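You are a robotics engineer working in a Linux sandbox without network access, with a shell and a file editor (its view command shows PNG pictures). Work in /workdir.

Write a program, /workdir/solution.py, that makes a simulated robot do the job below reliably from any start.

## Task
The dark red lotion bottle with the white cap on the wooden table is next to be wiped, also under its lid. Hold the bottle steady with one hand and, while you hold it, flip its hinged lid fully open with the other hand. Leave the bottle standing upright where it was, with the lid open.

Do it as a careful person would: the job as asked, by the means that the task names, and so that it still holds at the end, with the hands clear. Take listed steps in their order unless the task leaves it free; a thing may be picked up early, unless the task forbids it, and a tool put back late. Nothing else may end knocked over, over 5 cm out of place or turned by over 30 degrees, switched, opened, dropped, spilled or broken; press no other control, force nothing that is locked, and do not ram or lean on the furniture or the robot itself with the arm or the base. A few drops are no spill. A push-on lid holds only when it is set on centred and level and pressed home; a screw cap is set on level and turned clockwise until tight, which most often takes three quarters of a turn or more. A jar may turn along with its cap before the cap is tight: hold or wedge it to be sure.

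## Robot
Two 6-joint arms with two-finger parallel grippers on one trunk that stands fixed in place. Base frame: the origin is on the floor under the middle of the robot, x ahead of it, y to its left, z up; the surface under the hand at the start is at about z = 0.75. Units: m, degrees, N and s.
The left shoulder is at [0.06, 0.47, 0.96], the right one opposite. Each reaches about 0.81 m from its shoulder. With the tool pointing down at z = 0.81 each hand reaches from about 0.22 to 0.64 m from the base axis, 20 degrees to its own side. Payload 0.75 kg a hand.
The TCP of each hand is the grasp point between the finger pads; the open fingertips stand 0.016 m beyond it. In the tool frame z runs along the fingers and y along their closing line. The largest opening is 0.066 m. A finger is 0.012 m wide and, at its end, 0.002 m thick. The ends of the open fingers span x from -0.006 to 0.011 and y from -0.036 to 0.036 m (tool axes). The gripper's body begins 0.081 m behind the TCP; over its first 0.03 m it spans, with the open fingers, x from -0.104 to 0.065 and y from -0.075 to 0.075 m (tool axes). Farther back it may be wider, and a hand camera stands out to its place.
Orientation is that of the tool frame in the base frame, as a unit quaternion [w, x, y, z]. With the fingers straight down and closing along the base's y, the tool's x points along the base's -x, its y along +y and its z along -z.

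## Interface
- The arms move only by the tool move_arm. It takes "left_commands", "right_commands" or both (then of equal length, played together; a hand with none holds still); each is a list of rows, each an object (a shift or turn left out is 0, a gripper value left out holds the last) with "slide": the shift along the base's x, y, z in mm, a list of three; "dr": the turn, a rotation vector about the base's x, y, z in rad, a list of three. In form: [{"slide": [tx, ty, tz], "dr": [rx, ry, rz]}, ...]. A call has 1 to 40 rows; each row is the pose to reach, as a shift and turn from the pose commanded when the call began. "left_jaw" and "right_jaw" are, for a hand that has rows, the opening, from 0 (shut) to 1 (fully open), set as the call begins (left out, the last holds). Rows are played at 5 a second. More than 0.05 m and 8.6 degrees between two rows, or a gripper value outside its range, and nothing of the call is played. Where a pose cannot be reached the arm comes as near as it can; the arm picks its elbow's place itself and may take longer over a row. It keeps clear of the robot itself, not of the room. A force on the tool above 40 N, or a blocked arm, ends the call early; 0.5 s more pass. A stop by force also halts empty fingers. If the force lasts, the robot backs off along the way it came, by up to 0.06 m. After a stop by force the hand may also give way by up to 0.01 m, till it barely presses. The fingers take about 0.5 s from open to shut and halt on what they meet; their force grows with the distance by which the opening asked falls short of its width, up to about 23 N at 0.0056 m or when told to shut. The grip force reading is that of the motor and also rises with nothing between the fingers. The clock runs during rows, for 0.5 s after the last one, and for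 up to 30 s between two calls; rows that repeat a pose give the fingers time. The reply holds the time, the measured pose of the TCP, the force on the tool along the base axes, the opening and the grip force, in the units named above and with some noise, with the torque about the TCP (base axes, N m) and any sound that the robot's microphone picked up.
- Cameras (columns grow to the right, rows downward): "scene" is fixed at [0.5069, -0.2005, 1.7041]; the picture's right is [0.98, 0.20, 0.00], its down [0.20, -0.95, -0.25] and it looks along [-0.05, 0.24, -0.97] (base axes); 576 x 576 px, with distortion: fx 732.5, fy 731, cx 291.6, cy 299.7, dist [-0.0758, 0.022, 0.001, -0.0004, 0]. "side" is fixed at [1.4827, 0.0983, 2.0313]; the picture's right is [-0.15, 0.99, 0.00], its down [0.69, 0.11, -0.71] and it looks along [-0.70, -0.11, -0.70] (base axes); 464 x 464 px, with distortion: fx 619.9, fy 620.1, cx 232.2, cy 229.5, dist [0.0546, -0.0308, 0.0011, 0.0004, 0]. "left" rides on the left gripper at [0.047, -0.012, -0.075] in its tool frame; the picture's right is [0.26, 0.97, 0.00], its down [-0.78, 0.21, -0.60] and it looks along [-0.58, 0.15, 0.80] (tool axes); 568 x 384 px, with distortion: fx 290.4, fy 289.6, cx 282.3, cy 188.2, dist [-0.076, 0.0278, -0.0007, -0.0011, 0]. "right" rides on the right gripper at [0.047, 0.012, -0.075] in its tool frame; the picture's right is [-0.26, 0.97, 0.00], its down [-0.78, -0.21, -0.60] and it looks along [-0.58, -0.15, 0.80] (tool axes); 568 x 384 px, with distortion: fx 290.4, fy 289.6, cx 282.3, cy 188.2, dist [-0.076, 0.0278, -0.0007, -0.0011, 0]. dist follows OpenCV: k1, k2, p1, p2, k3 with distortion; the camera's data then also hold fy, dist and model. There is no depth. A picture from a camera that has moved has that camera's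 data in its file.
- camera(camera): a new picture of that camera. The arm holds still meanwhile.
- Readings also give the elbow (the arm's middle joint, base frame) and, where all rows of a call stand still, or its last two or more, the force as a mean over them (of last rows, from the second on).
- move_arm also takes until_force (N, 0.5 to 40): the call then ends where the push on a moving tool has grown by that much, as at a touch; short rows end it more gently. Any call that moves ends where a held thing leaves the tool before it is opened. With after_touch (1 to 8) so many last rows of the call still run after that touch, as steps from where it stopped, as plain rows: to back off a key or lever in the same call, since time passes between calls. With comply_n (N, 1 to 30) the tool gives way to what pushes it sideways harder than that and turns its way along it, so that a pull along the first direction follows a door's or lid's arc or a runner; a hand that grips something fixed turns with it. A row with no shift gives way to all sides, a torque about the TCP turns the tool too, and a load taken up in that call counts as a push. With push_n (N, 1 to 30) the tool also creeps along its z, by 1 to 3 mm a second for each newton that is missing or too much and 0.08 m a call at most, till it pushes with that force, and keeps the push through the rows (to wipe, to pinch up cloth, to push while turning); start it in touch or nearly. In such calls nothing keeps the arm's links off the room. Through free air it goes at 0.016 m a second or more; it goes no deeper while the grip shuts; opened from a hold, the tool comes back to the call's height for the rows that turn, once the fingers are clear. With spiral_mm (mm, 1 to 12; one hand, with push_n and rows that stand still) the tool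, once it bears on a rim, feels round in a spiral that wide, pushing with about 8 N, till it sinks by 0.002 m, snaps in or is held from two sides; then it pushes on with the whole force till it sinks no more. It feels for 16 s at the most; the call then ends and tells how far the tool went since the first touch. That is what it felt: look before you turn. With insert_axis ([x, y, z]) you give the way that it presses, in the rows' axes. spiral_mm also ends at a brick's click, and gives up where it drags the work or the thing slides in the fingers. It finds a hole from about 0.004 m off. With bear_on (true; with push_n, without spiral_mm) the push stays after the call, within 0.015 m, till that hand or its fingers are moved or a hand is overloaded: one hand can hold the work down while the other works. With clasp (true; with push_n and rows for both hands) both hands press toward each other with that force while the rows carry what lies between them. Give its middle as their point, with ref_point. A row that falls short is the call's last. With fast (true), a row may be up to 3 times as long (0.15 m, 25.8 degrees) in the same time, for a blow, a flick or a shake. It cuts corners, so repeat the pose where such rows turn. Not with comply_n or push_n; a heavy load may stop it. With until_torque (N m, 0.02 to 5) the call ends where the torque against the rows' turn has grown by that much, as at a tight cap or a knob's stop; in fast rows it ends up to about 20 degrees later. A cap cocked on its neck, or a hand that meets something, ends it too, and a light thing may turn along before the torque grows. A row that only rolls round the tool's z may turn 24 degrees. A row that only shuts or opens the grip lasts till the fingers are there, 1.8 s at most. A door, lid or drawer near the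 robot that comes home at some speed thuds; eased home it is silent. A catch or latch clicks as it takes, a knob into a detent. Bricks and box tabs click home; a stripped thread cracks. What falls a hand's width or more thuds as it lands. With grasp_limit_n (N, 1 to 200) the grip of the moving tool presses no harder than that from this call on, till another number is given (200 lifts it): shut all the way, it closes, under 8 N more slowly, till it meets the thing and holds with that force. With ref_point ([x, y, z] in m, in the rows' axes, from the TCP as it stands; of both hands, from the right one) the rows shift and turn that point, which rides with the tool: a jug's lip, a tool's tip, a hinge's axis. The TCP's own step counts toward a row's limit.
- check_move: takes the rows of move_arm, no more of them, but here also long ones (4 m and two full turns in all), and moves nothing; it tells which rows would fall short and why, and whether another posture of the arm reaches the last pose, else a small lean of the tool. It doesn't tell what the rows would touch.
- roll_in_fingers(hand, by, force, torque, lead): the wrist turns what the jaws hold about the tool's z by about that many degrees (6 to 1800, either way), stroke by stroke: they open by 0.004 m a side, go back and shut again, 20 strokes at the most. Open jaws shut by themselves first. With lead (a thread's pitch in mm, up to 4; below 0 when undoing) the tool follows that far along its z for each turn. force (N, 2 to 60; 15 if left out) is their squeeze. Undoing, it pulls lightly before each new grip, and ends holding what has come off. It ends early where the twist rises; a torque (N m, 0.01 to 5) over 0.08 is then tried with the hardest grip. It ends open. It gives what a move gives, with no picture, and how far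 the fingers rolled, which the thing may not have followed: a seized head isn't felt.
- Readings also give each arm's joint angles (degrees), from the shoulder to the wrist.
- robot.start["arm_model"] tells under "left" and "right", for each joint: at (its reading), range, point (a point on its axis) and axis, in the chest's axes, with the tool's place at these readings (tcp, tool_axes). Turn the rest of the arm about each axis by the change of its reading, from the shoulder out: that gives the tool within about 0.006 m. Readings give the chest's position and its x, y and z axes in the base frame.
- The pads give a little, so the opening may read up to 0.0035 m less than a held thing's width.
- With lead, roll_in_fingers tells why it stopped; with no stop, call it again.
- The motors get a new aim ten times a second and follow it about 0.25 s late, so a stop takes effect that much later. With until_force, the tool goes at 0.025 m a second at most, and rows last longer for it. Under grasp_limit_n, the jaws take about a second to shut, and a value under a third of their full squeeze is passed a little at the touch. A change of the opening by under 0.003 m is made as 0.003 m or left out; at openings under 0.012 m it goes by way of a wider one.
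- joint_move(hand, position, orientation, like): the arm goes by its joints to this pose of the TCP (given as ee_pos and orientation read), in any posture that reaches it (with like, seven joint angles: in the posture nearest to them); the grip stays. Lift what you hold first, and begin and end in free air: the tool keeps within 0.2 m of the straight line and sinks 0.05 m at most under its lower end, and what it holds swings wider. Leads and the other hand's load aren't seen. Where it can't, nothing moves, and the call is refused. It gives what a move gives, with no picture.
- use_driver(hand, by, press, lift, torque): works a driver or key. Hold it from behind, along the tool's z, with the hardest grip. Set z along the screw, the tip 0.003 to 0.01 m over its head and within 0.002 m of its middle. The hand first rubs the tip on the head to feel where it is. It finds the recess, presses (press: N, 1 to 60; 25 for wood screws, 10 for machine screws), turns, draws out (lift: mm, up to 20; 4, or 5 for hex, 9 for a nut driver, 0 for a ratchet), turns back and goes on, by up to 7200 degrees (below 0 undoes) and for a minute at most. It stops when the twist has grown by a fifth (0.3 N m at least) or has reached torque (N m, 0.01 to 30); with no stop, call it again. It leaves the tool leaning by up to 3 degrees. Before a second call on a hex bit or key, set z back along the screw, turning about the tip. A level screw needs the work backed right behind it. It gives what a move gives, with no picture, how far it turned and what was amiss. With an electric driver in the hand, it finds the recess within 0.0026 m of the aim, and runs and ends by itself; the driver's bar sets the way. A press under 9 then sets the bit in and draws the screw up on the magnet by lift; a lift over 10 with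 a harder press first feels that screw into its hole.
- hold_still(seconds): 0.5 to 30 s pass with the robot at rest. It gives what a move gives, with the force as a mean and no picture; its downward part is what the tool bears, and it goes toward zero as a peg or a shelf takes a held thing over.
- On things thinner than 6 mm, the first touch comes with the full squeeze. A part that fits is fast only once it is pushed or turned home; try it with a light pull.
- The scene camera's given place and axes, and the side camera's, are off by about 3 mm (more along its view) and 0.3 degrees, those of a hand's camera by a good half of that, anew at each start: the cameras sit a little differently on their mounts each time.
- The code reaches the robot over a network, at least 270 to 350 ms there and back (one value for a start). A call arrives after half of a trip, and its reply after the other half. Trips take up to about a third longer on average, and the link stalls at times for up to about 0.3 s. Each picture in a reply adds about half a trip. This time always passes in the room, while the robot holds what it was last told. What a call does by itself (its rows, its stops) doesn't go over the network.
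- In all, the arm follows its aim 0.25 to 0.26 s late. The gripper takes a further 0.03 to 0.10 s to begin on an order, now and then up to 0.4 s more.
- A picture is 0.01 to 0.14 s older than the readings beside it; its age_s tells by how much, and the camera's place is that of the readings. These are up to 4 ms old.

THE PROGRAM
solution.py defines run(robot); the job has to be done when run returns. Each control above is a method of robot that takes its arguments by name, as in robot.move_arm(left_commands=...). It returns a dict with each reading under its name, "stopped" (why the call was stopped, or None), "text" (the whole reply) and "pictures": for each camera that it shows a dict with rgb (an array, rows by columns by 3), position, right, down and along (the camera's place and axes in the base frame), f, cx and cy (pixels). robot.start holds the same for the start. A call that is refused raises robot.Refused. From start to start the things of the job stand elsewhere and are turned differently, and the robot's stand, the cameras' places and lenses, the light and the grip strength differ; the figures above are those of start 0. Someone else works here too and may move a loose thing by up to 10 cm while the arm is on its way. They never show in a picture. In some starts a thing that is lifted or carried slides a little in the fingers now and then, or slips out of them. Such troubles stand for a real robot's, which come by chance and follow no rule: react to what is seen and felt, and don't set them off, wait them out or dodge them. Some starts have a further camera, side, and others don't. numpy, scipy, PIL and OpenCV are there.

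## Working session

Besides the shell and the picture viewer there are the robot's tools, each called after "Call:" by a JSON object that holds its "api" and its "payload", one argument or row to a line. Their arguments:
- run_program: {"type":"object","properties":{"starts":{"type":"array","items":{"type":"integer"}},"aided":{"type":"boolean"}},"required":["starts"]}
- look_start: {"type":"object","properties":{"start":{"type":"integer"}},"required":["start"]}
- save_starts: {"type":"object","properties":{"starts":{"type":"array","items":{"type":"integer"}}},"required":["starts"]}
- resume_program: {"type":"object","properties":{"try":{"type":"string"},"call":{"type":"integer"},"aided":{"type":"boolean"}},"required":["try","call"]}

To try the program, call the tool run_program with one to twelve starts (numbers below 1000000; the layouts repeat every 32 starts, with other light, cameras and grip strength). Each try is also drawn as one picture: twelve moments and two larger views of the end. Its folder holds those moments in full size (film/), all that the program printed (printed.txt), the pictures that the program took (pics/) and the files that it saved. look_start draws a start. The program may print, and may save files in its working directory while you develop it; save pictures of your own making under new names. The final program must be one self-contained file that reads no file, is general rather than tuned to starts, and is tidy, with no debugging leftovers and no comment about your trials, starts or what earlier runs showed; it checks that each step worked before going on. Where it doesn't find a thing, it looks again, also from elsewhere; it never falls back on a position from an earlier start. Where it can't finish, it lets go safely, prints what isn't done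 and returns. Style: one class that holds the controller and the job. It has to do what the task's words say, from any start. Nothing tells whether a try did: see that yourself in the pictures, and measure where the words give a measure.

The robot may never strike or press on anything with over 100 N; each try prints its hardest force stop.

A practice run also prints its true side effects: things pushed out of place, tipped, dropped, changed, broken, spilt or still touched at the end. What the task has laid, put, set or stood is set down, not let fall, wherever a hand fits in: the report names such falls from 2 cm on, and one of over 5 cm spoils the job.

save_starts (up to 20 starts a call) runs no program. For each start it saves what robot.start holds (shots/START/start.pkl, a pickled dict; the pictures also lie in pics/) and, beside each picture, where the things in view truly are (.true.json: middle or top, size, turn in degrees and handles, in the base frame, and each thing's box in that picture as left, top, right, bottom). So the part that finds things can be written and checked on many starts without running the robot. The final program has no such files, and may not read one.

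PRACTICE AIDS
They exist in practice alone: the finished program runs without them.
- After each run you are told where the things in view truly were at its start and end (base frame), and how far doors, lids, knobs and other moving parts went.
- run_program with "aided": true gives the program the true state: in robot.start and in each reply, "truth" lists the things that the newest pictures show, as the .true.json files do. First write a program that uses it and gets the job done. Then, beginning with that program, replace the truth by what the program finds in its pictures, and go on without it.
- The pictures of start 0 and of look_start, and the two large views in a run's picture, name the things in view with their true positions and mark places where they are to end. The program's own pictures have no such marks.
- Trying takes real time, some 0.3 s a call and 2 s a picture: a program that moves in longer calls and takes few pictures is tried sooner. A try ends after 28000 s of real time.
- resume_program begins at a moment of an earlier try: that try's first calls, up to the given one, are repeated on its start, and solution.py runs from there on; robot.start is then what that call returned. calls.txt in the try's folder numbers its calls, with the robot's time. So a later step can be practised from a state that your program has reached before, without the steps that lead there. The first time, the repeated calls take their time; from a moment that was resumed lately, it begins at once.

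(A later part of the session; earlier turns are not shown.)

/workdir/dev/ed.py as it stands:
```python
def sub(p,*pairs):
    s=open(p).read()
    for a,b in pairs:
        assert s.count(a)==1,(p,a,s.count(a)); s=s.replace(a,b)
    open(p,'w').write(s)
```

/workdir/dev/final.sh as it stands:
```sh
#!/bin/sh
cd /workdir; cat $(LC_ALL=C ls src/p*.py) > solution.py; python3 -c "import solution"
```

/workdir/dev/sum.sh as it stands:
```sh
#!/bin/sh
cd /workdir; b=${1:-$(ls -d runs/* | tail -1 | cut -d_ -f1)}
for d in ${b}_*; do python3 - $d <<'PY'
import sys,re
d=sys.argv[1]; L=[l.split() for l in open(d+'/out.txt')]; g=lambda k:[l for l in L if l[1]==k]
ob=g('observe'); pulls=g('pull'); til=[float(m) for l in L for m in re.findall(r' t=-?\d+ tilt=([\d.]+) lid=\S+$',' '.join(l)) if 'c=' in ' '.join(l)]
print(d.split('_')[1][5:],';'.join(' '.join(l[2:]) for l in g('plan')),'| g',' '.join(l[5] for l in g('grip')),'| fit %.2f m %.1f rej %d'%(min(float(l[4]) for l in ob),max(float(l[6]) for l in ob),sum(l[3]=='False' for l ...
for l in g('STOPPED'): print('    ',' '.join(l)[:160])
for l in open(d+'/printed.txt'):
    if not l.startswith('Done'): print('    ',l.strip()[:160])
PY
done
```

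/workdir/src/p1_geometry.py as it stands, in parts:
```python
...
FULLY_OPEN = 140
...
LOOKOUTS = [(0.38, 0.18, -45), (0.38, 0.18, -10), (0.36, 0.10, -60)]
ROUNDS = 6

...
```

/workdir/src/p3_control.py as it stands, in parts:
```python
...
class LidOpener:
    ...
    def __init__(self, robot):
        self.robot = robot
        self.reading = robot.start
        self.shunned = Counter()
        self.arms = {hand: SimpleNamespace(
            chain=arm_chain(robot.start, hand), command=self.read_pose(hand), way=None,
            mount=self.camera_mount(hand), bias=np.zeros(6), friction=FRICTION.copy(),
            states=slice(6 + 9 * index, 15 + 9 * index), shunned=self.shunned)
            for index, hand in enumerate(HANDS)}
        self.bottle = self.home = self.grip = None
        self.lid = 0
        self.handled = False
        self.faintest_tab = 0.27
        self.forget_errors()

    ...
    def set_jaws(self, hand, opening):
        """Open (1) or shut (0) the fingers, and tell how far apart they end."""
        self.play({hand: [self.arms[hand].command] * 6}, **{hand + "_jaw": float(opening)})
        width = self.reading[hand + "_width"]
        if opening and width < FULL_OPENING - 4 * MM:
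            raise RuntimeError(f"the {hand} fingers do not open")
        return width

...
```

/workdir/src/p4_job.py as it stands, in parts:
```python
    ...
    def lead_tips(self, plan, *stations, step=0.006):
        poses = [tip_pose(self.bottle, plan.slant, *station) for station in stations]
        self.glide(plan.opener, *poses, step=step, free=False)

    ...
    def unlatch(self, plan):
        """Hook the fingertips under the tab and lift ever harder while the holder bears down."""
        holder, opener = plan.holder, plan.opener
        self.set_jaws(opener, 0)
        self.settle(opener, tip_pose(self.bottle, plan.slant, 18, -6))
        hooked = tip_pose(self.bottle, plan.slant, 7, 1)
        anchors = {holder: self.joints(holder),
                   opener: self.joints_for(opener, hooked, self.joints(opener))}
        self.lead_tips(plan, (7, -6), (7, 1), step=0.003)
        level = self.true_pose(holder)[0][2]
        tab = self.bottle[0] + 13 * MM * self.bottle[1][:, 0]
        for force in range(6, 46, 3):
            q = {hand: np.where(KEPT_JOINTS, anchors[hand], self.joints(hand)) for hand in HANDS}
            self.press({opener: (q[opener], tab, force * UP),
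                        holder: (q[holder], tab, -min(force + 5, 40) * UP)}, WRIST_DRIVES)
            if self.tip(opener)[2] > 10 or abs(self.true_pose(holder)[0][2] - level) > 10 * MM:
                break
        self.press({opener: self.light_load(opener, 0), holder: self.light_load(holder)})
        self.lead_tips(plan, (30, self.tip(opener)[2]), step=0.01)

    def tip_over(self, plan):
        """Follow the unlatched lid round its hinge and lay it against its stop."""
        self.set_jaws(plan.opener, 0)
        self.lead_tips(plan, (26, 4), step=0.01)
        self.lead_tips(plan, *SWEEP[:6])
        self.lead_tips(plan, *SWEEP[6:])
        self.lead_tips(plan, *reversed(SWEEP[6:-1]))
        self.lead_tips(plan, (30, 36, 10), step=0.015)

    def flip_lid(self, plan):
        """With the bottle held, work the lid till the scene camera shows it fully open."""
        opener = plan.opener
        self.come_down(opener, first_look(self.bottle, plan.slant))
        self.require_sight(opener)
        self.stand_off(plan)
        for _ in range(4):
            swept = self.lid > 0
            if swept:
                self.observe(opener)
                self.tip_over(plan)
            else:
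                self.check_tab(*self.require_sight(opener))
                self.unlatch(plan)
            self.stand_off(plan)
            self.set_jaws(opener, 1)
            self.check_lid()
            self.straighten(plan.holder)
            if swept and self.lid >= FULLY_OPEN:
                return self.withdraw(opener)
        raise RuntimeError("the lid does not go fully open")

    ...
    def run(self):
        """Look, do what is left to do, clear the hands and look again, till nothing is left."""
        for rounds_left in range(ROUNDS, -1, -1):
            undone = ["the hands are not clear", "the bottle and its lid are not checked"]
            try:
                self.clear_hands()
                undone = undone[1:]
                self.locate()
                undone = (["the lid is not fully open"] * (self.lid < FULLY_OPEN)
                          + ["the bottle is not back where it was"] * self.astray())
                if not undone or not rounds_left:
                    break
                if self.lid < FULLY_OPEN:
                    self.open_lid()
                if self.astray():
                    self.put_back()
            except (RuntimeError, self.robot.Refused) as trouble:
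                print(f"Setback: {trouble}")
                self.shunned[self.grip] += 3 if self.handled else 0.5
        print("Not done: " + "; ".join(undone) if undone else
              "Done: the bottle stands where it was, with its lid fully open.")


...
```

```bash
cd /workdir; PYTHONPATH=dev python3 - <<'E'
from ed import sub
sub('src/p3_control.py',
('''        self.handled = False
        self.faintest_tab''','''        self.handled = self.swept = False
        self.faintest_tab'''))
sub('src/p4_job.py',
('''        holder, opener = plan.holder, plan.opener
        self.set_jaws(opener, 0)
''','''        holder, opener = plan.holder, plan.opener
        self.swept = False
        self.set_jaws(opener, 0)
'''),
('''        self.lead_tips(plan, (30, 36, 10), step=0.015)
''','''        self.lead_tips(plan, (30, 36, 10), step=0.015)
        self.swept = True

    def fully_open(self):
        """Whether the lid has been laid against its stop, and was last seen lying there."""
        return self.swept and self.lid >= FULLY_OPEN
'''),
('''            swept = self.lid > 0
            if swept:
''','''            if self.lid:
'''),
('''            if swept and self.lid >= FULLY_OPEN:
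''','''            if self.fully_open():
'''),
('''        """Look, do what is left to do, clear the hands and look again, till nothing is left."""
''','''        """Look, do what is left to do, clear the hands and look again, till nothing is left.
        The last round of work is kept for putting the bottle back."""
'''),
('''* (self.lid < FULLY_OPEN)
''','''* (not self.fully_open())
'''),
('''                if self.lid < FULLY_OPEN:
''','''                if rounds_left > 1 and not self.fully_open():
'''))
sub('src/p1_geometry.py',('ROUNDS = 6','ROUNDS = 7'))
E
sed -n '/def tip_over/,$p' src/p4_job.py; sh dev/mk.sh dev/x6.py
```

```text
    def tip_over(self, plan):
        """Follow the unlatched lid round its hinge and lay it against its stop."""
        self.set_jaws(plan.opener, 0)
        self.lead_tips(plan, (26, 4), step=0.01)
        self.lead_tips(plan, *SWEEP[:6])
        self.lead_tips(plan, *SWEEP[6:])
        self.lead_tips(plan, *reversed(SWEEP[6:-1]))
        self.lead_tips(plan, (30, 36, 10), step=0.015)
        self.swept = True

    def fully_open(self):
        """Whether the lid has been laid against its stop, and was last seen lying there."""
        return self.swept and self.lid >= FULLY_OPEN

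    def flip_lid(self, plan):
        """With the bottle held, work the lid till the scene camera shows it fully open."""
        opener = plan.opener
        self.come_down(opener, first_look(self.bottle, plan.slant))
        self.require_sight(opener)
        self.stand_off(plan)
        for _ in range(4):
            if self.lid:
                self.observe(opener)
                self.tip_over(plan)
            else:
                self.check_tab(*self.require_sight(opener))
                self.unlatch(plan)
            self.stand_off(plan)
            self.set_jaws(opener, 1)
            self.check_lid()
            self.straighten(plan.holder)
            if self.fully_open():
                return self.withdraw(opener)
        raise RuntimeError("the lid does not go fully open")

    # ------------------------------------------------------------ the job

    def open_lid(self):
        plan = plan_opening(self.arms, self.bottle)
        if plan is None:
            raise RuntimeError("the bottle stands out of reach")
        if plan.mover:
            self.carry(*plan.mover, plan.place)
        self.take_hold(plan.holder, plan.way, HOLD_GRIP)
        self.flip_lid(plan)

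    def astray(self):
        return apart(standing(self.bottle), self.home, 12 * MM, 15)

    def put_back(self):
        plan = plan_return(self.arms, standing(self.bottle), self.home)
        if plan is None:
            raise RuntimeError("the bottle's place is out of reach")
        self.carry(*plan)

    def run(self):
        """Look, do what is left to do, clear the hands and look again, till nothing is left.
        The last round of work is kept for putting the bottle back."""
        for rounds_left in range(ROUNDS, -1, -1):
            undone = ["the hands are not clear", "the bottle and its lid are not checked"]
            try:
                self.clear_hands()
                undone = undone[1:]
                self.locate()
                undone = (["the lid is not fully open"] * (not self.fully_open())
                          + ["the bottle is not back where it was"] * self.astray())
                if not undone or not rounds_left:
                    break
                if rounds_left > 1 and not self.fully_open():
                    self.open_lid()
                if self.astray():
                    self.put_back()
            except (RuntimeError, self.robot.Refused) as trouble:
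                print(f"Setback: {trouble}")
                self.shunned[self.grip] += 3 if self.handled else 0.5
        print("Not done: " + "; ".join(undone) if undone else
              "Done: the bottle stands where it was, with its lid fully open.")


def run(robot):
    LidOpener(robot).run()
```

Call:
{"api": "run_program", "payload": {
  "starts": [77,75,69,73],
  "aided": true
}}

```text
start 77: the program ran to its end; ended at 265 s after 122 calls; force stops 0; side effects: none; picture: runs/031_start77/film.png
truly, at the start (base frame, m): dark red bottle middle [0.515, -0.031, 0.83], turned -38.0 degrees; dark red bottle's flip lid middle [0.515, -0.031, 0.912], turned to -0.0 degrees (shut 0.0, open 150.0); dark green bottle middle [0.673, 0.141, 0.77], turned 166.0 degrees
truly, at the end (base frame, m): dark red bottle middle [0.515, -0.031, 0.83], turned -41.0 degrees; dark red bottle's flip lid middle [0.531, -0.012, 0.909], turned to 150.0 degrees (shut 0.0, open 150.0)
truly, parts that move: dark red bottle's flip lid turns from 0 (shut) to 150 (open) degrees: -0 at the start, -0 to 150 on the way, 150 at the end; dark green bottle's flip lid turns from 0 (shut) to 150 (open) degrees: -0 at the start, -0 to -0 on the way, -0 at the end; lilac bottle's flip lid turns from 0 (shut) to 150 (open) degrees: -0 at the start, -0 to -0 on the way, -0 at the end; beige bottle's flip lid turns from 0 (shut) to 150 (open) degrees: -0 at the start, -0 to -0 on the way, -0 at the end
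fault ajar
Setback: test
Done: the bottle stands where it was, with its lid fully open.

start 75: the program ran to its end; ended at 296 s after 138 calls; force stops 1, the hardest at 48 N; side effects: none; picture: runs/031_start75/film.png
truly, at the start (base frame, m): dark red bottle middle [0.488, 0.011, 0.83], turned 146.0 degrees; dark red bottle's flip lid middle [0.488, 0.011, 0.912], turned to -0.0 degrees (shut 0.0, open 150.0)
truly, at the end (base frame, m): dark red bottle middle [0.483, 0.011, 0.83], turned 149.0 degrees; dark red bottle's flip lid middle [0.47, -0.01, 0.909], turned to 150.0 degrees (shut 0.0, open 150.0); small trash bin middle [0.58, -0.5, 0.831], turned -60.0 degrees
truly, parts that move: dark red bottle's flip lid turns from 0 (shut) to 150 (open) degrees: -0 at the start, -0 to 150 on the way, 150 at the end; dark green bottle's flip lid turns from 0 (shut) to 150 (open) degrees: -0 at the start, -0 to -0 on the way, -0 at the end; lilac bottle's flip lid turns from 0 (shut) to 150 (open) degrees: -0 at the start, -0 to -0 on the way, -0 at the end
fault stop
Setback: a move was stopped: stopped in row 11 (right hand): the force on the tool passed its limit at 48 N (the readings are from after the stop); the commanded pose is now the measured one
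Done: the bottle stands where it was, with its lid fully open.

start 69: the program ran to its end; ended at 263 s after 118 calls; force stops 0; side effects: none; picture: runs/031_start69/film.png
truly, at the start (base frame, m): dark red bottle middle [0.522, 0.131, 0.83], turned -4.0 degrees; dark red bottle's flip lid middle [0.522, 0.131, 0.912], turned to -0.0 degrees (shut 0.0, open 150.0)
truly, at the end (base frame, m): dark red bottle middle [0.522, 0.134, 0.83], turned -3.0 degrees; dark red bottle's flip lid middle [0.523, 0.16, 0.909], turned to 150.0 degrees (shut 0.0, open 150.0)
truly, parts that move: dark red bottle's flip lid turns from 0 (shut) to 150 (open) degrees: -0 at the start, -0 to 150 on the way, 150 at the end; dark green bottle's flip lid turns from 0 (shut) to 150 (open) degrees: -0 at the start, -0 to -0 on the way, -0 at the end; lilac bottle's flip lid turns from 0 (shut) to 150 (open) degrees: -0 at the start, -0 to -0 on the way, -0 at the end; beige bottle's flip lid turns from 0 (shut) to 150 (open) degrees: -0 at the start, -0 to -0 on the way, -0 at the end
fault side
Setback: the lid's tab is not on this side
Done: the bottle stands where it was, with its lid fully open.

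start 73: the program ran to its end; ended at 149 s after 73 calls; force stops 0; side effects: none; picture: runs/031_start73/film.png
truly, at the start (base frame, m): dark red bottle middle [0.55, -0.018, 0.83], turned -109.0 degrees; dark red bottle's flip lid middle [0.55, -0.018, 0.912], turned to -0.0 degrees (shut 0.0, open 150.0)
truly, at the end (base frame, m): dark red bottle middle [0.555, -0.024, 0.83], turned -105.0 degrees; dark red bottle's flip lid middle [0.579, -0.031, 0.909], turned to 150.0 degrees (shut 0.0, open 150.0); small trash bin middle [0.58, -0.5, 0.831], turned -60.0 degrees
truly, parts that move: dark red bottle's flip lid turns from 0 (shut) to 150 (open) degrees: -0 at the start, -0 to 150 on the way, 150 at the end; dark green bottle's flip lid turns from 0 (shut) to 150 (open) degrees: -0 at the start, -0 to -0 on the way, -0 at the end; lilac bottle's flip lid turns from 0 (shut) to 150 (open) degrees: -0 at the start, -0 to -0 on the way, -0 at the end
fault slip
Done: the bottle stands where it was, with its lid fully open.
```

```bash
cd /workdir; sh dev/final.sh; md5sum solution.py; sh dev/sum.sh
```

```text
11e38926623eaa75945977046ab1d657  solution.py
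69 right 0 0 ('left', -90);left 90 0 None | g 27.1 27.0 27.0 27.2 | fit 0.59 m 3.1 rej 0 | tab 0.03 1.06 | pull 21 | lid 130 148 | tilt 2.0 | moved 2 righted 0 locates 3 | t 261.9
     26 STOPPED joint_move Refused('it found no way there; nothing moved')
     fault side
     Setback: the lid's tab is not on this side
73 right -90 0 None | g 30.1 | fit 0.64 m 1.9 rej 0 | tab 0.69 0.70 | pull 24 | lid 0 134 146 | tilt 3.0 | moved 0 righted 1 locates 2 | t 148.2
     fault slip
75 right 0 20 None;right -90 0 ('left', -90) | g 22.5 23.0 23.0 23.2 | fit 0.61 m 2.4 rej 0 | tab 0.76 0.49 | pull 21 | lid 136 164 | tilt 3.0 | moved 2 righted 1 locates 3 | t 295.9
     30 STOPPED move_arm RuntimeError('a move was stopped: stopped in row 11 (right hand): the force on the tool passed its limit at 48 N (the readings are from afte
     fault stop
     Setback: a move was stopped: stopped in row 11 (right hand): the force on the tool passed its limit at 48 N (the readings are from after the stop); the commande
77 left 90 0 None;left 0 0 ('right', 180) | g 32.7 32.7 32.9 33.1 | fit 0.67 m 1.6 rej 0 | tab 0.82 | pull 21 | lid 146 | tilt 1.0 | moved 2 righted 0 locates 3 | t 264.7
     fault ajar
     Setback: test
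```

Call:
{"api": "run_program", "payload": {
  "starts": [1024,1025,1026,1027,1028,1029,1030,1031,1032,1033,1034]
}}

```text
start 1024: the program ran to its end; ended at 179 s after 83 calls; force stops 0; side effects: none; picture: runs/032_start1024/film.png
truly, at the start (base frame, m): dark red bottle middle [0.612, -0.094, 0.83], turned 109.0 degrees; dark red bottle's flip lid middle [0.612, -0.094, 0.912], turned to -0.0 degrees (shut 0.0, open 150.0)
truly, at the end (base frame, m): dark red bottle middle [0.614, -0.092, 0.83], turned 109.0 degrees; dark red bottle's flip lid middle [0.59, -0.1, 0.909], turned to 150.0 degrees (shut 0.0, open 150.0)
truly, parts that move: dark red bottle's flip lid turns from 0 (shut) to 150 (open) degrees: -0 at the start, -0 to 150 on the way, 150 at the end; dark green bottle's flip lid turns from 0 (shut) to 150 (open) degrees: -0 at the start, -0 to -0 on the way, -0 at the end; lilac bottle's flip lid turns from 0 (shut) to 150 (open) degrees: -0 at the start, -0 to -0 on the way, -0 at the end; beige bottle's flip lid turns from 0 (shut) to 150 (open) degrees: -0 at the start, -0 to -0 on the way, -0 at the end
Done: the bottle stands where it was, with its lid fully open.

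start 1025: the program ran to its end; ended at 114 s after 57 calls; force stops 0; side effects: none; picture: runs/032_start1025/film.png
truly, at the start (base frame, m): dark red bottle middle [0.491, 0.064, 0.83], turned 13.0 degrees; dark red bottle's flip lid middle [0.491, 0.064, 0.912], turned to -0.0 degrees (shut 0.0, open 150.0); dark green bottle middle [0.673, 0.191, 0.77], turned 166.0 degrees
truly, at the end (base frame, m): dark red bottle middle [0.494, 0.064, 0.83], turned 12.0 degrees; dark red bottle's flip lid middle [0.489, 0.089, 0.909], turned to 150.0 degrees (shut 0.0, open 150.0)
truly, parts that move: dark red bottle's flip lid turns from 0 (shut) to 150 (open) degrees: -0 at the start, -0 to 150 on the way, 150 at the end; dark green bottle's flip lid turns from 0 (shut) to 150 (open) degrees: -0 at the start, -0 to -0 on the way, -0 at the end; lilac bottle's flip lid turns from 0 (shut) to 150 (open) degrees: -0 at the start, -0 to -0 on the way, -0 at the end; beige bottle's flip lid turns from 0 (shut) to 150 (open) degrees: -0 at the start, -0 to -0 on the way, -0 at the end
Done: the bottle stands where it was, with its lid fully open.

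start 1026: the program ran to its end; ended at 165 s after 82 calls; force stops 0; side effects: none; picture: runs/032_start1026/film.png
truly, at the start (base frame, m): dark red bottle middle [0.495, 0.068, 0.83], turned 122.0 degrees; dark red bottle's flip lid middle [0.495, 0.068, 0.912], turned to -0.0 degrees (shut 0.0, open 150.0)
truly, at the end (base frame, m): dark red bottle middle [0.496, 0.067, 0.83], turned 121.0 degrees; dark red bottle's flip lid middle [0.475, 0.054, 0.909], turned to 150.0 degrees (shut 0.0, open 150.0)
truly, parts that move: dark red bottle's flip lid turns from 0 (shut) to 150 (open) degrees: -0 at the start, -0 to 150 on the way, 150 at the end; dark green bottle's flip lid turns from 0 (shut) to 150 (open) degrees: -0 at the start, -0 to -0 on the way, -0 at the end; lilac bottle's flip lid turns from 0 (shut) to 150 (open) degrees: -0 at the start, -0 to -0 on the way, -0 at the end
Done: the bottle stands where it was, with its lid fully open.

start 1027: the program ran to its end; ended at 125 s after 58 calls; force stops 0; side effects: none; picture: runs/032_start1027/film.png
truly, at the start (base frame, m): dark red bottle middle [0.476, -0.046, 0.83], turned 15.0 degrees; dark red bottle's flip lid middle [0.476, -0.046, 0.912], turned to -0.0 degrees (shut 0.0, open 150.0)
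truly, at the end (base frame, m): dark red bottle middle [0.476, -0.045, 0.83], turned 15.0 degrees; dark red bottle's flip lid middle [0.47, -0.021, 0.909], turned to 150.0 degrees (shut 0.0, open 150.0); small trash bin middle [0.58, -0.5, 0.831], turned -60.0 degrees
truly, parts that move: dark red bottle's flip lid turns from 0 (shut) to 150 (open) degrees: -0 at the start, -0 to 150 on the way, 150 at the end; dark green bottle's flip lid turns from 0 (shut) to 150 (open) degrees: -0 at the start, -0 to -0 on the way, -0 at the end; lilac bottle's flip lid turns from 0 (shut) to 150 (open) degrees: -0 at the start, -0 to -0 on the way, -0 at the end; beige bottle's flip lid turns from 0 (shut) to 150 (open) degrees: -0 at the start, -0 to -0 on the way, -0 at the end
Done: the bottle stands where it was, with its lid fully open.

start 1028: the program ran to its end; ended at 126 s after 60 calls; force stops 0; side effects: none; picture: runs/032_start1028/film.png
truly, at the start (base frame, m): dark red bottle middle [0.563, -0.085, 0.83], turned -45.0 degrees; dark red bottle's flip lid middle [0.563, -0.085, 0.912], turned to -0.0 degrees (shut 0.0, open 150.0); dark green bottle middle [0.673, 0.141, 0.77], turned 166.0 degrees
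truly, at the end (base frame, m): dark red bottle middle [0.563, -0.086, 0.83], turned -44.0 degrees; dark red bottle's flip lid middle [0.58, -0.068, 0.909], turned to 150.0 degrees (shut 0.0, open 150.0)
truly, parts that move: dark red bottle's flip lid turns from 0 (shut) to 150 (open) degrees: -0 at the start, -0 to 150 on the way, 150 at the end; dark green bottle's flip lid turns from 0 (shut) to 150 (open) degrees: -0 at the start, -0 to -0 on the way, -0 at the end; lilac bottle's flip lid turns from 0 (shut) to 150 (open) degrees: -0 at the start, -0 to -0 on the way, -0 at the end; beige bottle's flip lid turns from 0 (shut) to 150 (open) degrees: -0 at the start, -0 to -0 on the way, -0 at the end
Done: the bottle stands where it was, with its lid fully open.

start 1029: the program ran to its end; ended at 163 s after 78 calls; force stops 0; side effects: none; picture: runs/032_start1029/film.png
truly, at the start (base frame, m): dark red bottle middle [0.522, 0.131, 0.83], turned -4.0 degrees; dark red bottle's flip lid middle [0.522, 0.131, 0.912], turned to -0.0 degrees (shut 0.0, open 150.0); dark green bottle middle [0.673, 0.191, 0.77], turned 166.0 degrees; dark green bottle's flip lid middle [0.694, 0.271, 0.77], turned to -0.0 degrees (shut 0.0, open 150.0)
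truly, at the end (base frame, m): dark red bottle middle [0.521, 0.131, 0.83], turned -3.0 degrees; dark red bottle's flip lid middle [0.523, 0.156, 0.909], turned to 150.0 degrees (shut 0.0, open 150.0)
truly, parts that move: dark red bottle's flip lid turns from 0 (shut) to 150 (open) degrees: -0 at the start, -0 to 150 on the way, 150 at the end; dark green bottle's flip lid turns from 0 (shut) to 150 (open) degrees: -0 at the start, -0 to -0 on the way, -0 at the end; lilac bottle's flip lid turns from 0 (shut) to 150 (open) degrees: -0 at the start, -0 to -0 on the way, -0 at the end
Done: the bottle stands where it was, with its lid fully open.

start 1030: the program ran to its end; ended at 145 s after 71 calls; force stops 0; side effects: none; picture: runs/032_start1030/film.png
truly, at the start (base frame, m): dark red bottle middle [0.467, 0.087, 0.83], turned -13.0 degrees; dark red bottle's flip lid middle [0.467, 0.087, 0.912], turned to -0.0 degrees (shut 0.0, open 150.0); dark green bottle middle [0.623, 0.141, 0.77], turned 166.0 degrees
truly, at the end (base frame, m): dark red bottle middle [0.469, 0.088, 0.83], turned -11.0 degrees; dark red bottle's flip lid middle [0.474, 0.113, 0.909], turned to 150.0 degrees (shut 0.0, open 150.0); small trash bin middle [0.58, -0.5, 0.831], turned -60.0 degrees
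truly, parts that move: dark red bottle's flip lid turns from 0 (shut) to 150 (open) degrees: -0 at the start, -0 to 150 on the way, 150 at the end; dark green bottle's flip lid turns from 0 (shut) to 150 (open) degrees: -0 at the start, -0 to -0 on the way, -0 at the end; lilac bottle's flip lid turns from 0 (shut) to 150 (open) degrees: -0 at the start, -0 to -0 on the way, -0 at the end
Done: the bottle stands where it was, with its lid fully open.

start 1031: the program ran to its end; ended at 218 s after 99 calls; force stops 0; side effects: none; picture: runs/032_start1031/film.png
truly, at the start (base frame, m): dark red bottle middle [0.615, -0.072, 0.83], turned 162.0 degrees; dark red bottle's flip lid middle [0.615, -0.072, 0.912], turned to -0.0 degrees (shut 0.0, open 150.0); small trash bin middle [0.68, -0.5, 0.831], turned -60.0 degrees
truly, at the end (base frame, m): dark red bottle middle [0.613, -0.073, 0.83], turned 165.0 degrees; dark red bottle's flip lid middle [0.606, -0.097, 0.909], turned to 150.0 degrees (shut 0.0, open 150.0)
truly, parts that move: dark red bottle's flip lid turns from 0 (shut) to 150 (open) degrees: -0 at the start, -0 to 150 on the way, 150 at the end; dark green bottle's flip lid turns from 0 (shut) to 150 (open) degrees: -0 at the start, -0 to -0 on the way, -0 at the end; lilac bottle's flip lid turns from 0 (shut) to 150 (open) degrees: -0 at the start, -0 to -0 on the way, -0 at the end; beige bottle's flip lid turns from 0 (shut) to 150 (open) degrees: -0 at the start, -0 to -0 on the way, -0 at the end
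Done: the bottle stands where it was, with its lid fully open.

start 1032: the program ran to its end; ended at 115 s after 55 calls; force stops 0; side effects: none; picture: runs/032_start1032/film.png
truly, at the start (base frame, m): dark red bottle middle [0.569, 0.035, 0.83], turned 151.0 degrees; dark red bottle's flip lid middle [0.569, 0.035, 0.912], turned to -0.0 degrees (shut 0.0, open 150.0); dark green bottle middle [0.623, 0.191, 0.77], turned 166.0 degrees
truly, at the end (base frame, m): dark red bottle middle [0.571, 0.037, 0.83], turned 152.0 degrees; dark red bottle's flip lid middle [0.559, 0.015, 0.909], turned to 150.0 degrees (shut 0.0, open 150.0); small trash bin middle [0.58, -0.45, 0.831], turned -60.0 degrees
truly, parts that move: dark red bottle's flip lid turns from 0 (shut) to 150 (open) degrees: -0 at the start, -0 to 150 on the way, 150 at the end; beige bottle's flip lid turns from 0 (shut) to 150 (open) degrees: -0 at the start, -0 to -0 on the way, -0 at the end; dark green bottle's flip lid turns from 0 (shut) to 150 (open) degrees: -0 at the start, -0 to -0 on the way, -0 at the end; lilac bottle's flip lid turns from 0 (shut) to 150 (open) degrees: -0 at the start, -0 to -0 on the way, -0 at the end
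Done: the bottle stands where it was, with its lid fully open.

start 1033: the program ran to its end; ended at 121 s after 57 calls; force stops 0; side effects: none; picture: runs/032_start1033/film.png
truly, at the start (base frame, m): dark red bottle middle [0.55, -0.018, 0.83], turned -109.0 degrees; dark red bottle's flip lid middle [0.55, -0.018, 0.912], turned to -0.0 degrees (shut 0.0, open 150.0); small trash bin middle [0.58, -0.5, 0.831], turned -60.0 degrees
truly, at the end (base frame, m): dark red bottle middle [0.553, -0.024, 0.83], turned -110.0 degrees; dark red bottle's flip lid middle [0.577, -0.033, 0.909], turned to 150.0 degrees (shut 0.0, open 150.0); small trash bin middle [0.58, -0.5, 0.831], turned -60.0 degrees
truly, parts that move: dark red bottle's flip lid turns from 0 (shut) to 150 (open) degrees: -0 at the start, -0 to 150 on the way, 150 at the end; dark green bottle's flip lid turns from 0 (shut) to 150 (open) degrees: -0 at the start, -0 to -0 on the way, -0 at the end; lilac bottle's flip lid turns from 0 (shut) to 150 (open) degrees: -0 at the start, -0 to -0 on the way, -0 at the end
Done: the bottle stands where it was, with its lid fully open.

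start 1034: the program ran to its end; ended at 117 s after 55 calls; force stops 0; side effects: none; picture: runs/032_start1034/film.png
truly, at the start (base frame, m): dark red bottle middle [0.482, 0.112, 0.83], turned -79.0 degrees; dark red bottle's flip lid middle [0.482, 0.112, 0.912], turned to -0.0 degrees (shut 0.0, open 150.0); dark green bottle's flip lid middle [0.644, 0.221, 0.77], turned to -0.0 degrees (shut 0.0, open 150.0); dark green bottle middle [0.623, 0.141, 0.77], turned 166.0 degrees; lilac bottle's flip lid middle [0.71, 0.198, 0.767], turned to -0.0 degrees (shut 0.0, open 150.0); lilac bottle middle [0.691, 0.125, 0.767], turned -14.0 degrees
truly, at the end (base frame, m): dark red bottle middle [0.484, 0.113, 0.83], turned -79.0 degrees; dark red bottle's flip lid middle [0.508, 0.118, 0.909], turned to 150.0 degrees (shut 0.0, open 150.0); small trash bin middle [0.58, -0.5, 0.831], turned -60.0 degrees
truly, parts that move: dark red bottle's flip lid turns from 0 (shut) to 150 (open) degrees: -0 at the start, -0 to 150 on the way, 150 at the end; dark green bottle's flip lid turns from 0 (shut) to 150 (open) degrees: -0 at the start, -0 to -0 on the way, -0 at the end; lilac bottle's flip lid turns from 0 (shut) to 150 (open) degrees: -0 at the start, -0 to -0 on the way, -0 at the end
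Done: the bottle stands where it was, with its lid fully open.
```

Call:
{"api": "run_program", "payload": {
  "starts": [2059,2060,2061,2062,2063,2064,2065,2066,2067,2068,2069]
}}

```text
start 2059: the program ran to its end; ended at 124 s after 60 calls; force stops 0; side effects: none; picture: runs/033_start2059/film.png
truly, at the start (base frame, m): dark red bottle middle [0.488, 0.011, 0.83], turned 146.0 degrees; dark red bottle's flip lid middle [0.488, 0.011, 0.912], turned to -0.0 degrees (shut 0.0, open 150.0)
truly, at the end (base frame, m): dark red bottle middle [0.489, 0.01, 0.83], turned 147.0 degrees; dark red bottle's flip lid middle [0.476, -0.011, 0.909], turned to 150.0 degrees (shut 0.0, open 150.0); small trash bin middle [0.58, -0.5, 0.831], turned -60.0 degrees
truly, parts that move: dark red bottle's flip lid turns from 0 (shut) to 150 (open) degrees: -0 at the start, -0 to 150 on the way, 150 at the end; dark green bottle's flip lid turns from 0 (shut) to 150 (open) degrees: -0 at the start, -0 to -0 on the way, -0 at the end; lilac bottle's flip lid turns from 0 (shut) to 150 (open) degrees: -0 at the start, -0 to -0 on the way, -0 at the end
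Done: the bottle stands where it was, with its lid fully open.

start 2060: the program ran to its end; ended at 169 s after 82 calls; force stops 0; side effects: none; picture: runs/033_start2060/film.png
truly, at the start (base frame, m): dark red bottle middle [0.542, 0.086, 0.83], turned -109.0 degrees; dark red bottle's flip lid middle [0.542, 0.086, 0.912], turned to -0.0 degrees (shut 0.0, open 150.0)
truly, at the end (base frame, m): dark red bottle middle [0.546, 0.087, 0.83], turned -109.0 degrees; dark red bottle's flip lid middle [0.57, 0.079, 0.909], turned to 150.0 degrees (shut 0.0, open 150.0)
truly, parts that move: dark red bottle's flip lid turns from 0 (shut) to 150 (open) degrees: -0 at the start, -0 to 150 on the way, 150 at the end; dark green bottle's flip lid turns from 0 (shut) to 150 (open) degrees: -0 at the start, -0 to -0 on the way, -0 at the end; lilac bottle's flip lid turns from 0 (shut) to 150 (open) degrees: -0 at the start, -0 to -0 on the way, -0 at the end
Done: the bottle stands where it was, with its lid fully open.

start 2061: the program ran to its end; ended at 117 s after 57 calls; force stops 0; side effects: none; picture: runs/033_start2061/film.png
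truly, at the start (base frame, m): dark red bottle middle [0.515, -0.031, 0.83], turned -38.0 degrees; dark red bottle's flip lid middle [0.515, -0.031, 0.912], turned to -0.0 degrees (shut 0.0, open 150.0); dark green bottle middle [0.673, 0.141, 0.77], turned 166.0 degrees
truly, at the end (base frame, m): dark red bottle middle [0.515, -0.03, 0.83], turned -39.0 degrees; dark red bottle's flip lid middle [0.53, -0.01, 0.909], turned to 150.0 degrees (shut 0.0, open 150.0)
truly, parts that move: dark red bottle's flip lid turns from 0 (shut) to 150 (open) degrees: -0 at the start, -0 to 150 on the way, 150 at the end; dark green bottle's flip lid turns from 0 (shut) to 150 (open) degrees: -0 at the start, -0 to -0 on the way, -0 at the end; lilac bottle's flip lid turns from 0 (shut) to 150 (open) degrees: -0 at the start, -0 to -0 on the way, -0 at the end
Done: the bottle stands where it was, with its lid fully open.

start 2062: the program ran to its end; ended at 175 s after 83 calls; force stops 0; side effects: none; picture: runs/033_start2062/film.png
truly, at the start (base frame, m): dark red bottle middle [0.525, -0.04, 0.83], turned 56.0 degrees; dark red bottle's flip lid middle [0.525, -0.04, 0.912], turned to -0.0 degrees (shut 0.0, open 150.0); small trash bin middle [0.58, -0.5, 0.831], turned -60.0 degrees; beige bottle's flip lid middle [0.844, -0.333, 0.928], turned to -0.0 degrees (shut 0.0, open 150.0)
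truly, at the end (base frame, m): dark red bottle middle [0.523, -0.036, 0.83], turned 50.0 degrees; dark red bottle's flip lid middle [0.504, -0.02, 0.909], turned to 150.0 degrees (shut 0.0, open 150.0); small trash bin middle [0.58, -0.5, 0.831], turned -60.0 degrees
truly, parts that move: dark red bottle's flip lid turns from 0 (shut) to 150 (open) degrees: -0 at the start, -0 to 150 on the way, 150 at the end; beige bottle's flip lid turns from 0 (shut) to 150 (open) degrees: -0 at the start, -0 to -0 on the way, -0 at the end; dark green bottle's flip lid turns from 0 (shut) to 150 (open) degrees: -0 at the start, -0 to -0 on the way, -0 at the end; lilac bottle's flip lid turns from 0 (shut) to 150 (open) degrees: -0 at the start, -0 to -0 on the way, -0 at the end
Done: the bottle stands where it was, with its lid fully open.

start 2063: the program ran to its end; ended at 126 s after 63 calls; force stops 0; side effects: none; picture: runs/033_start2063/film.png
truly, at the start (base frame, m): dark red bottle middle [0.571, -0.008, 0.83], turned -134.0 degrees; dark red bottle's flip lid middle [0.571, -0.008, 0.912], turned to -0.0 degrees (shut 0.0, open 150.0)
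truly, at the end (base frame, m): dark red bottle middle [0.567, -0.014, 0.83], turned -132.0 degrees; dark red bottle's flip lid middle [0.585, -0.031, 0.909], turned to 150.0 degrees (shut 0.0, open 150.0)
truly, parts that move: dark red bottle's flip lid turns from 0 (shut) to 150 (open) degrees: -0 at the start, -0 to 150 on the way, 150 at the end; dark green bottle's flip lid turns from 0 (shut) to 150 (open) degrees: -0 at the start, -0 to -0 on the way, -0 at the end; lilac bottle's flip lid turns from 0 (shut) to 150 (open) degrees: -0 at the start, -0 to -0 on the way, -0 at the end
Done: the bottle stands where it was, with its lid fully open.

start 2064: the program ran to its end; ended at 124 s after 59 calls; force stops 0; side effects: none; picture: runs/033_start2064/film.png
truly, at the start (base frame, m): dark red bottle middle [0.541, 0.015, 0.83], turned 29.0 degrees; dark red bottle's flip lid middle [0.541, 0.015, 0.912], turned to -0.0 degrees (shut 0.0, open 150.0); dark green bottle middle [0.723, 0.191, 0.77], turned 166.0 degrees
truly, at the end (base frame, m): dark red bottle middle [0.542, 0.014, 0.83], turned 29.0 degrees; dark red bottle's flip lid middle [0.53, 0.036, 0.909], turned to 150.0 degrees (shut 0.0, open 150.0)
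truly, parts that move: dark red bottle's flip lid turns from 0 (shut) to 150 (open) degrees: -0 at the start, -0 to 150 on the way, 150 at the end; dark green bottle's flip lid turns from 0 (shut) to 150 (open) degrees: -0 at the start, -0 to -0 on the way, -0 at the end; lilac bottle's flip lid turns from 0 (shut) to 150 (open) degrees: -0 at the start, -0 to -0 on the way, -0 at the end
Done: the bottle stands where it was, with its lid fully open.

start 2065: the program ran to its end; ended at 115 s after 56 calls; force stops 0; side effects: none; picture: runs/033_start2065/film.png
truly, at the start (base frame, m): dark red bottle middle [0.464, 0.093, 0.83], turned 28.0 degrees; dark red bottle's flip lid middle [0.464, 0.093, 0.912], turned to -0.0 degrees (shut 0.0, open 150.0); dark green bottle middle [0.623, 0.141, 0.77], turned 166.0 degrees
truly, at the end (base frame, m): dark red bottle middle [0.466, 0.091, 0.83], turned 28.0 degrees; dark red bottle's flip lid middle [0.454, 0.113, 0.909], turned to 150.0 degrees (shut 0.0, open 150.0); small trash bin middle [0.58, -0.5, 0.831], turned -60.0 degrees
truly, parts that move: dark red bottle's flip lid turns from 0 (shut) to 150 (open) degrees: -0 at the start, -0 to 150 on the way, 150 at the end; dark green bottle's flip lid turns from 0 (shut) to 150 (open) degrees: -0 at the start, -0 to -0 on the way, -0 at the end; lilac bottle's flip lid turns from 0 (shut) to 150 (open) degrees: -0 at the start, -0 to -0 on the way, -0 at the end
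Done: the bottle stands where it was, with its lid fully open.

start 2066: the program ran to its end; ended at 168 s after 83 calls; force stops 0; side effects: none; picture: runs/033_start2066/film.png
truly, at the start (base frame, m): dark red bottle middle [0.507, -0.001, 0.83], turned 128.0 degrees; dark red bottle's flip lid middle [0.507, -0.001, 0.912], turned to -0.0 degrees (shut 0.0, open 150.0); dark green bottle middle [0.623, 0.141, 0.77], turned 166.0 degrees; dark green bottle's flip lid middle [0.644, 0.221, 0.77], turned to -0.0 degrees (shut 0.0, open 150.0)
truly, at the end (base frame, m): dark red bottle middle [0.51, -0.001, 0.83], turned 132.0 degrees; dark red bottle's flip lid middle [0.491, -0.017, 0.909], turned to 150.0 degrees (shut 0.0, open 150.0); small trash bin middle [0.58, -0.5, 0.831], turned -60.0 degrees
truly, parts that move: dark red bottle's flip lid turns from 0 (shut) to 150 (open) degrees: -0 at the start, -0 to 150 on the way, 150 at the end; dark green bottle's flip lid turns from 0 (shut) to 150 (open) degrees: -0 at the start, -0 to -0 on the way, -0 at the end; lilac bottle's flip lid turns from 0 (shut) to 150 (open) degrees: -0 at the start, -0 to -0 on the way, -0 at the end
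Done: the bottle stands where it was, with its lid fully open.

start 2067: the program ran to its end; ended at 181 s after 85 calls; force stops 0; side effects: none; picture: runs/033_start2067/film.png
truly, at the start (base frame, m): dark red bottle middle [0.537, -0.009, 0.83], turned 66.0 degrees; dark red bottle's flip lid middle [0.537, -0.009, 0.912], turned to -0.0 degrees (shut 0.0, open 150.0)
truly, at the end (base frame, m): dark red bottle middle [0.539, -0.008, 0.83], turned 66.0 degrees; dark red bottle's flip lid middle [0.516, 0.002, 0.909], turned to 150.0 degrees (shut 0.0, open 150.0); small trash bin middle [0.58, -0.5, 0.831], turned -60.0 degrees
truly, parts that move: dark red bottle's flip lid turns from 0 (shut) to 150 (open) degrees: -0 at the start, -0 to 150 on the way, 150 at the end; dark green bottle's flip lid turns from 0 (shut) to 150 (open) degrees: -0 at the start, -0 to -0 on the way, -0 at the end; lilac bottle's flip lid turns from 0 (shut) to 150 (open) degrees: -0 at the start, -0 to -0 on the way, -0 at the end; beige bottle's flip lid turns from 0 (shut) to 150 (open) degrees: -0 at the start, -0 to -0 on the way, -0 at the end
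Done: the bottle stands where it was, with its lid fully open.

start 2068: the program ran to its end; ended at 122 s after 61 calls; force stops 0; side effects: none; picture: runs/033_start2068/film.png
truly, at the start (base frame, m): dark red bottle middle [0.525, -0.031, 0.83], turned 14.0 degrees; dark red bottle's flip lid middle [0.525, -0.031, 0.912], turned to -0.0 degrees (shut 0.0, open 150.0); dark green bottle middle [0.673, 0.141, 0.77], turned 166.0 degrees
truly, at the end (base frame, m): dark red bottle middle [0.525, -0.031, 0.83], turned 13.0 degrees; dark red bottle's flip lid middle [0.519, -0.007, 0.909], turned to 150.0 degrees (shut 0.0, open 150.0)
truly, parts that move: dark red bottle's flip lid turns from 0 (shut) to 150 (open) degrees: -0 at the start, -0 to 150 on the way, 150 at the end; dark green bottle's flip lid turns from 0 (shut) to 150 (open) degrees: -0 at the start, -0 to -0 on the way, -0 at the end; lilac bottle's flip lid turns from 0 (shut) to 150 (open) degrees: -0 at the start, -0 to -0 on the way, -0 at the end; beige bottle's flip lid turns from 0 (shut) to 150 (open) degrees: -0 at the start, -0 to -0 on the way, -0 at the end
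Done: the bottle stands where it was, with its lid fully open.

start 2069: the program ran to its end; ended at 121 s after 59 calls; force stops 0; side effects: none; picture: runs/033_start2069/film.png
truly, at the start (base frame, m): dark red bottle middle [0.507, 0.074, 0.83], turned -11.0 degrees; dark red bottle's flip lid middle [0.507, 0.074, 0.912], turned to -0.0 degrees (shut 0.0, open 150.0); dark green bottle middle [0.623, 0.141, 0.77], turned 166.0 degrees; dark green bottle's flip lid middle [0.644, 0.221, 0.77], turned to -0.0 degrees (shut 0.0, open 150.0); lilac bottle middle [0.691, 0.125, 0.767], turned -14.0 degrees; lilac bottle's flip lid middle [0.71, 0.198, 0.767], turned to -0.0 degrees (shut 0.0, open 150.0)
truly, at the end (base frame, m): dark red bottle middle [0.506, 0.072, 0.83], turned -11.0 degrees; dark red bottle's flip lid middle [0.511, 0.096, 0.909], turned to 150.0 degrees (shut 0.0, open 150.0); small trash bin middle [0.58, -0.5, 0.831], turned -60.0 degrees
truly, parts that move: dark red bottle's flip lid turns from 0 (shut) to 150 (open) degrees: -0 at the start, -0 to 150 on the way, 150 at the end; dark green bottle's flip lid turns from 0 (shut) to 150 (open) degrees: -0 at the start, -0 to -0 on the way, -0 at the end; lilac bottle's flip lid turns from 0 (shut) to 150 (open) degrees: -0 at the start, -0 to -0 on the way, -0 at the end
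Done: the bottle stands where it was, with its lid fully open.
```

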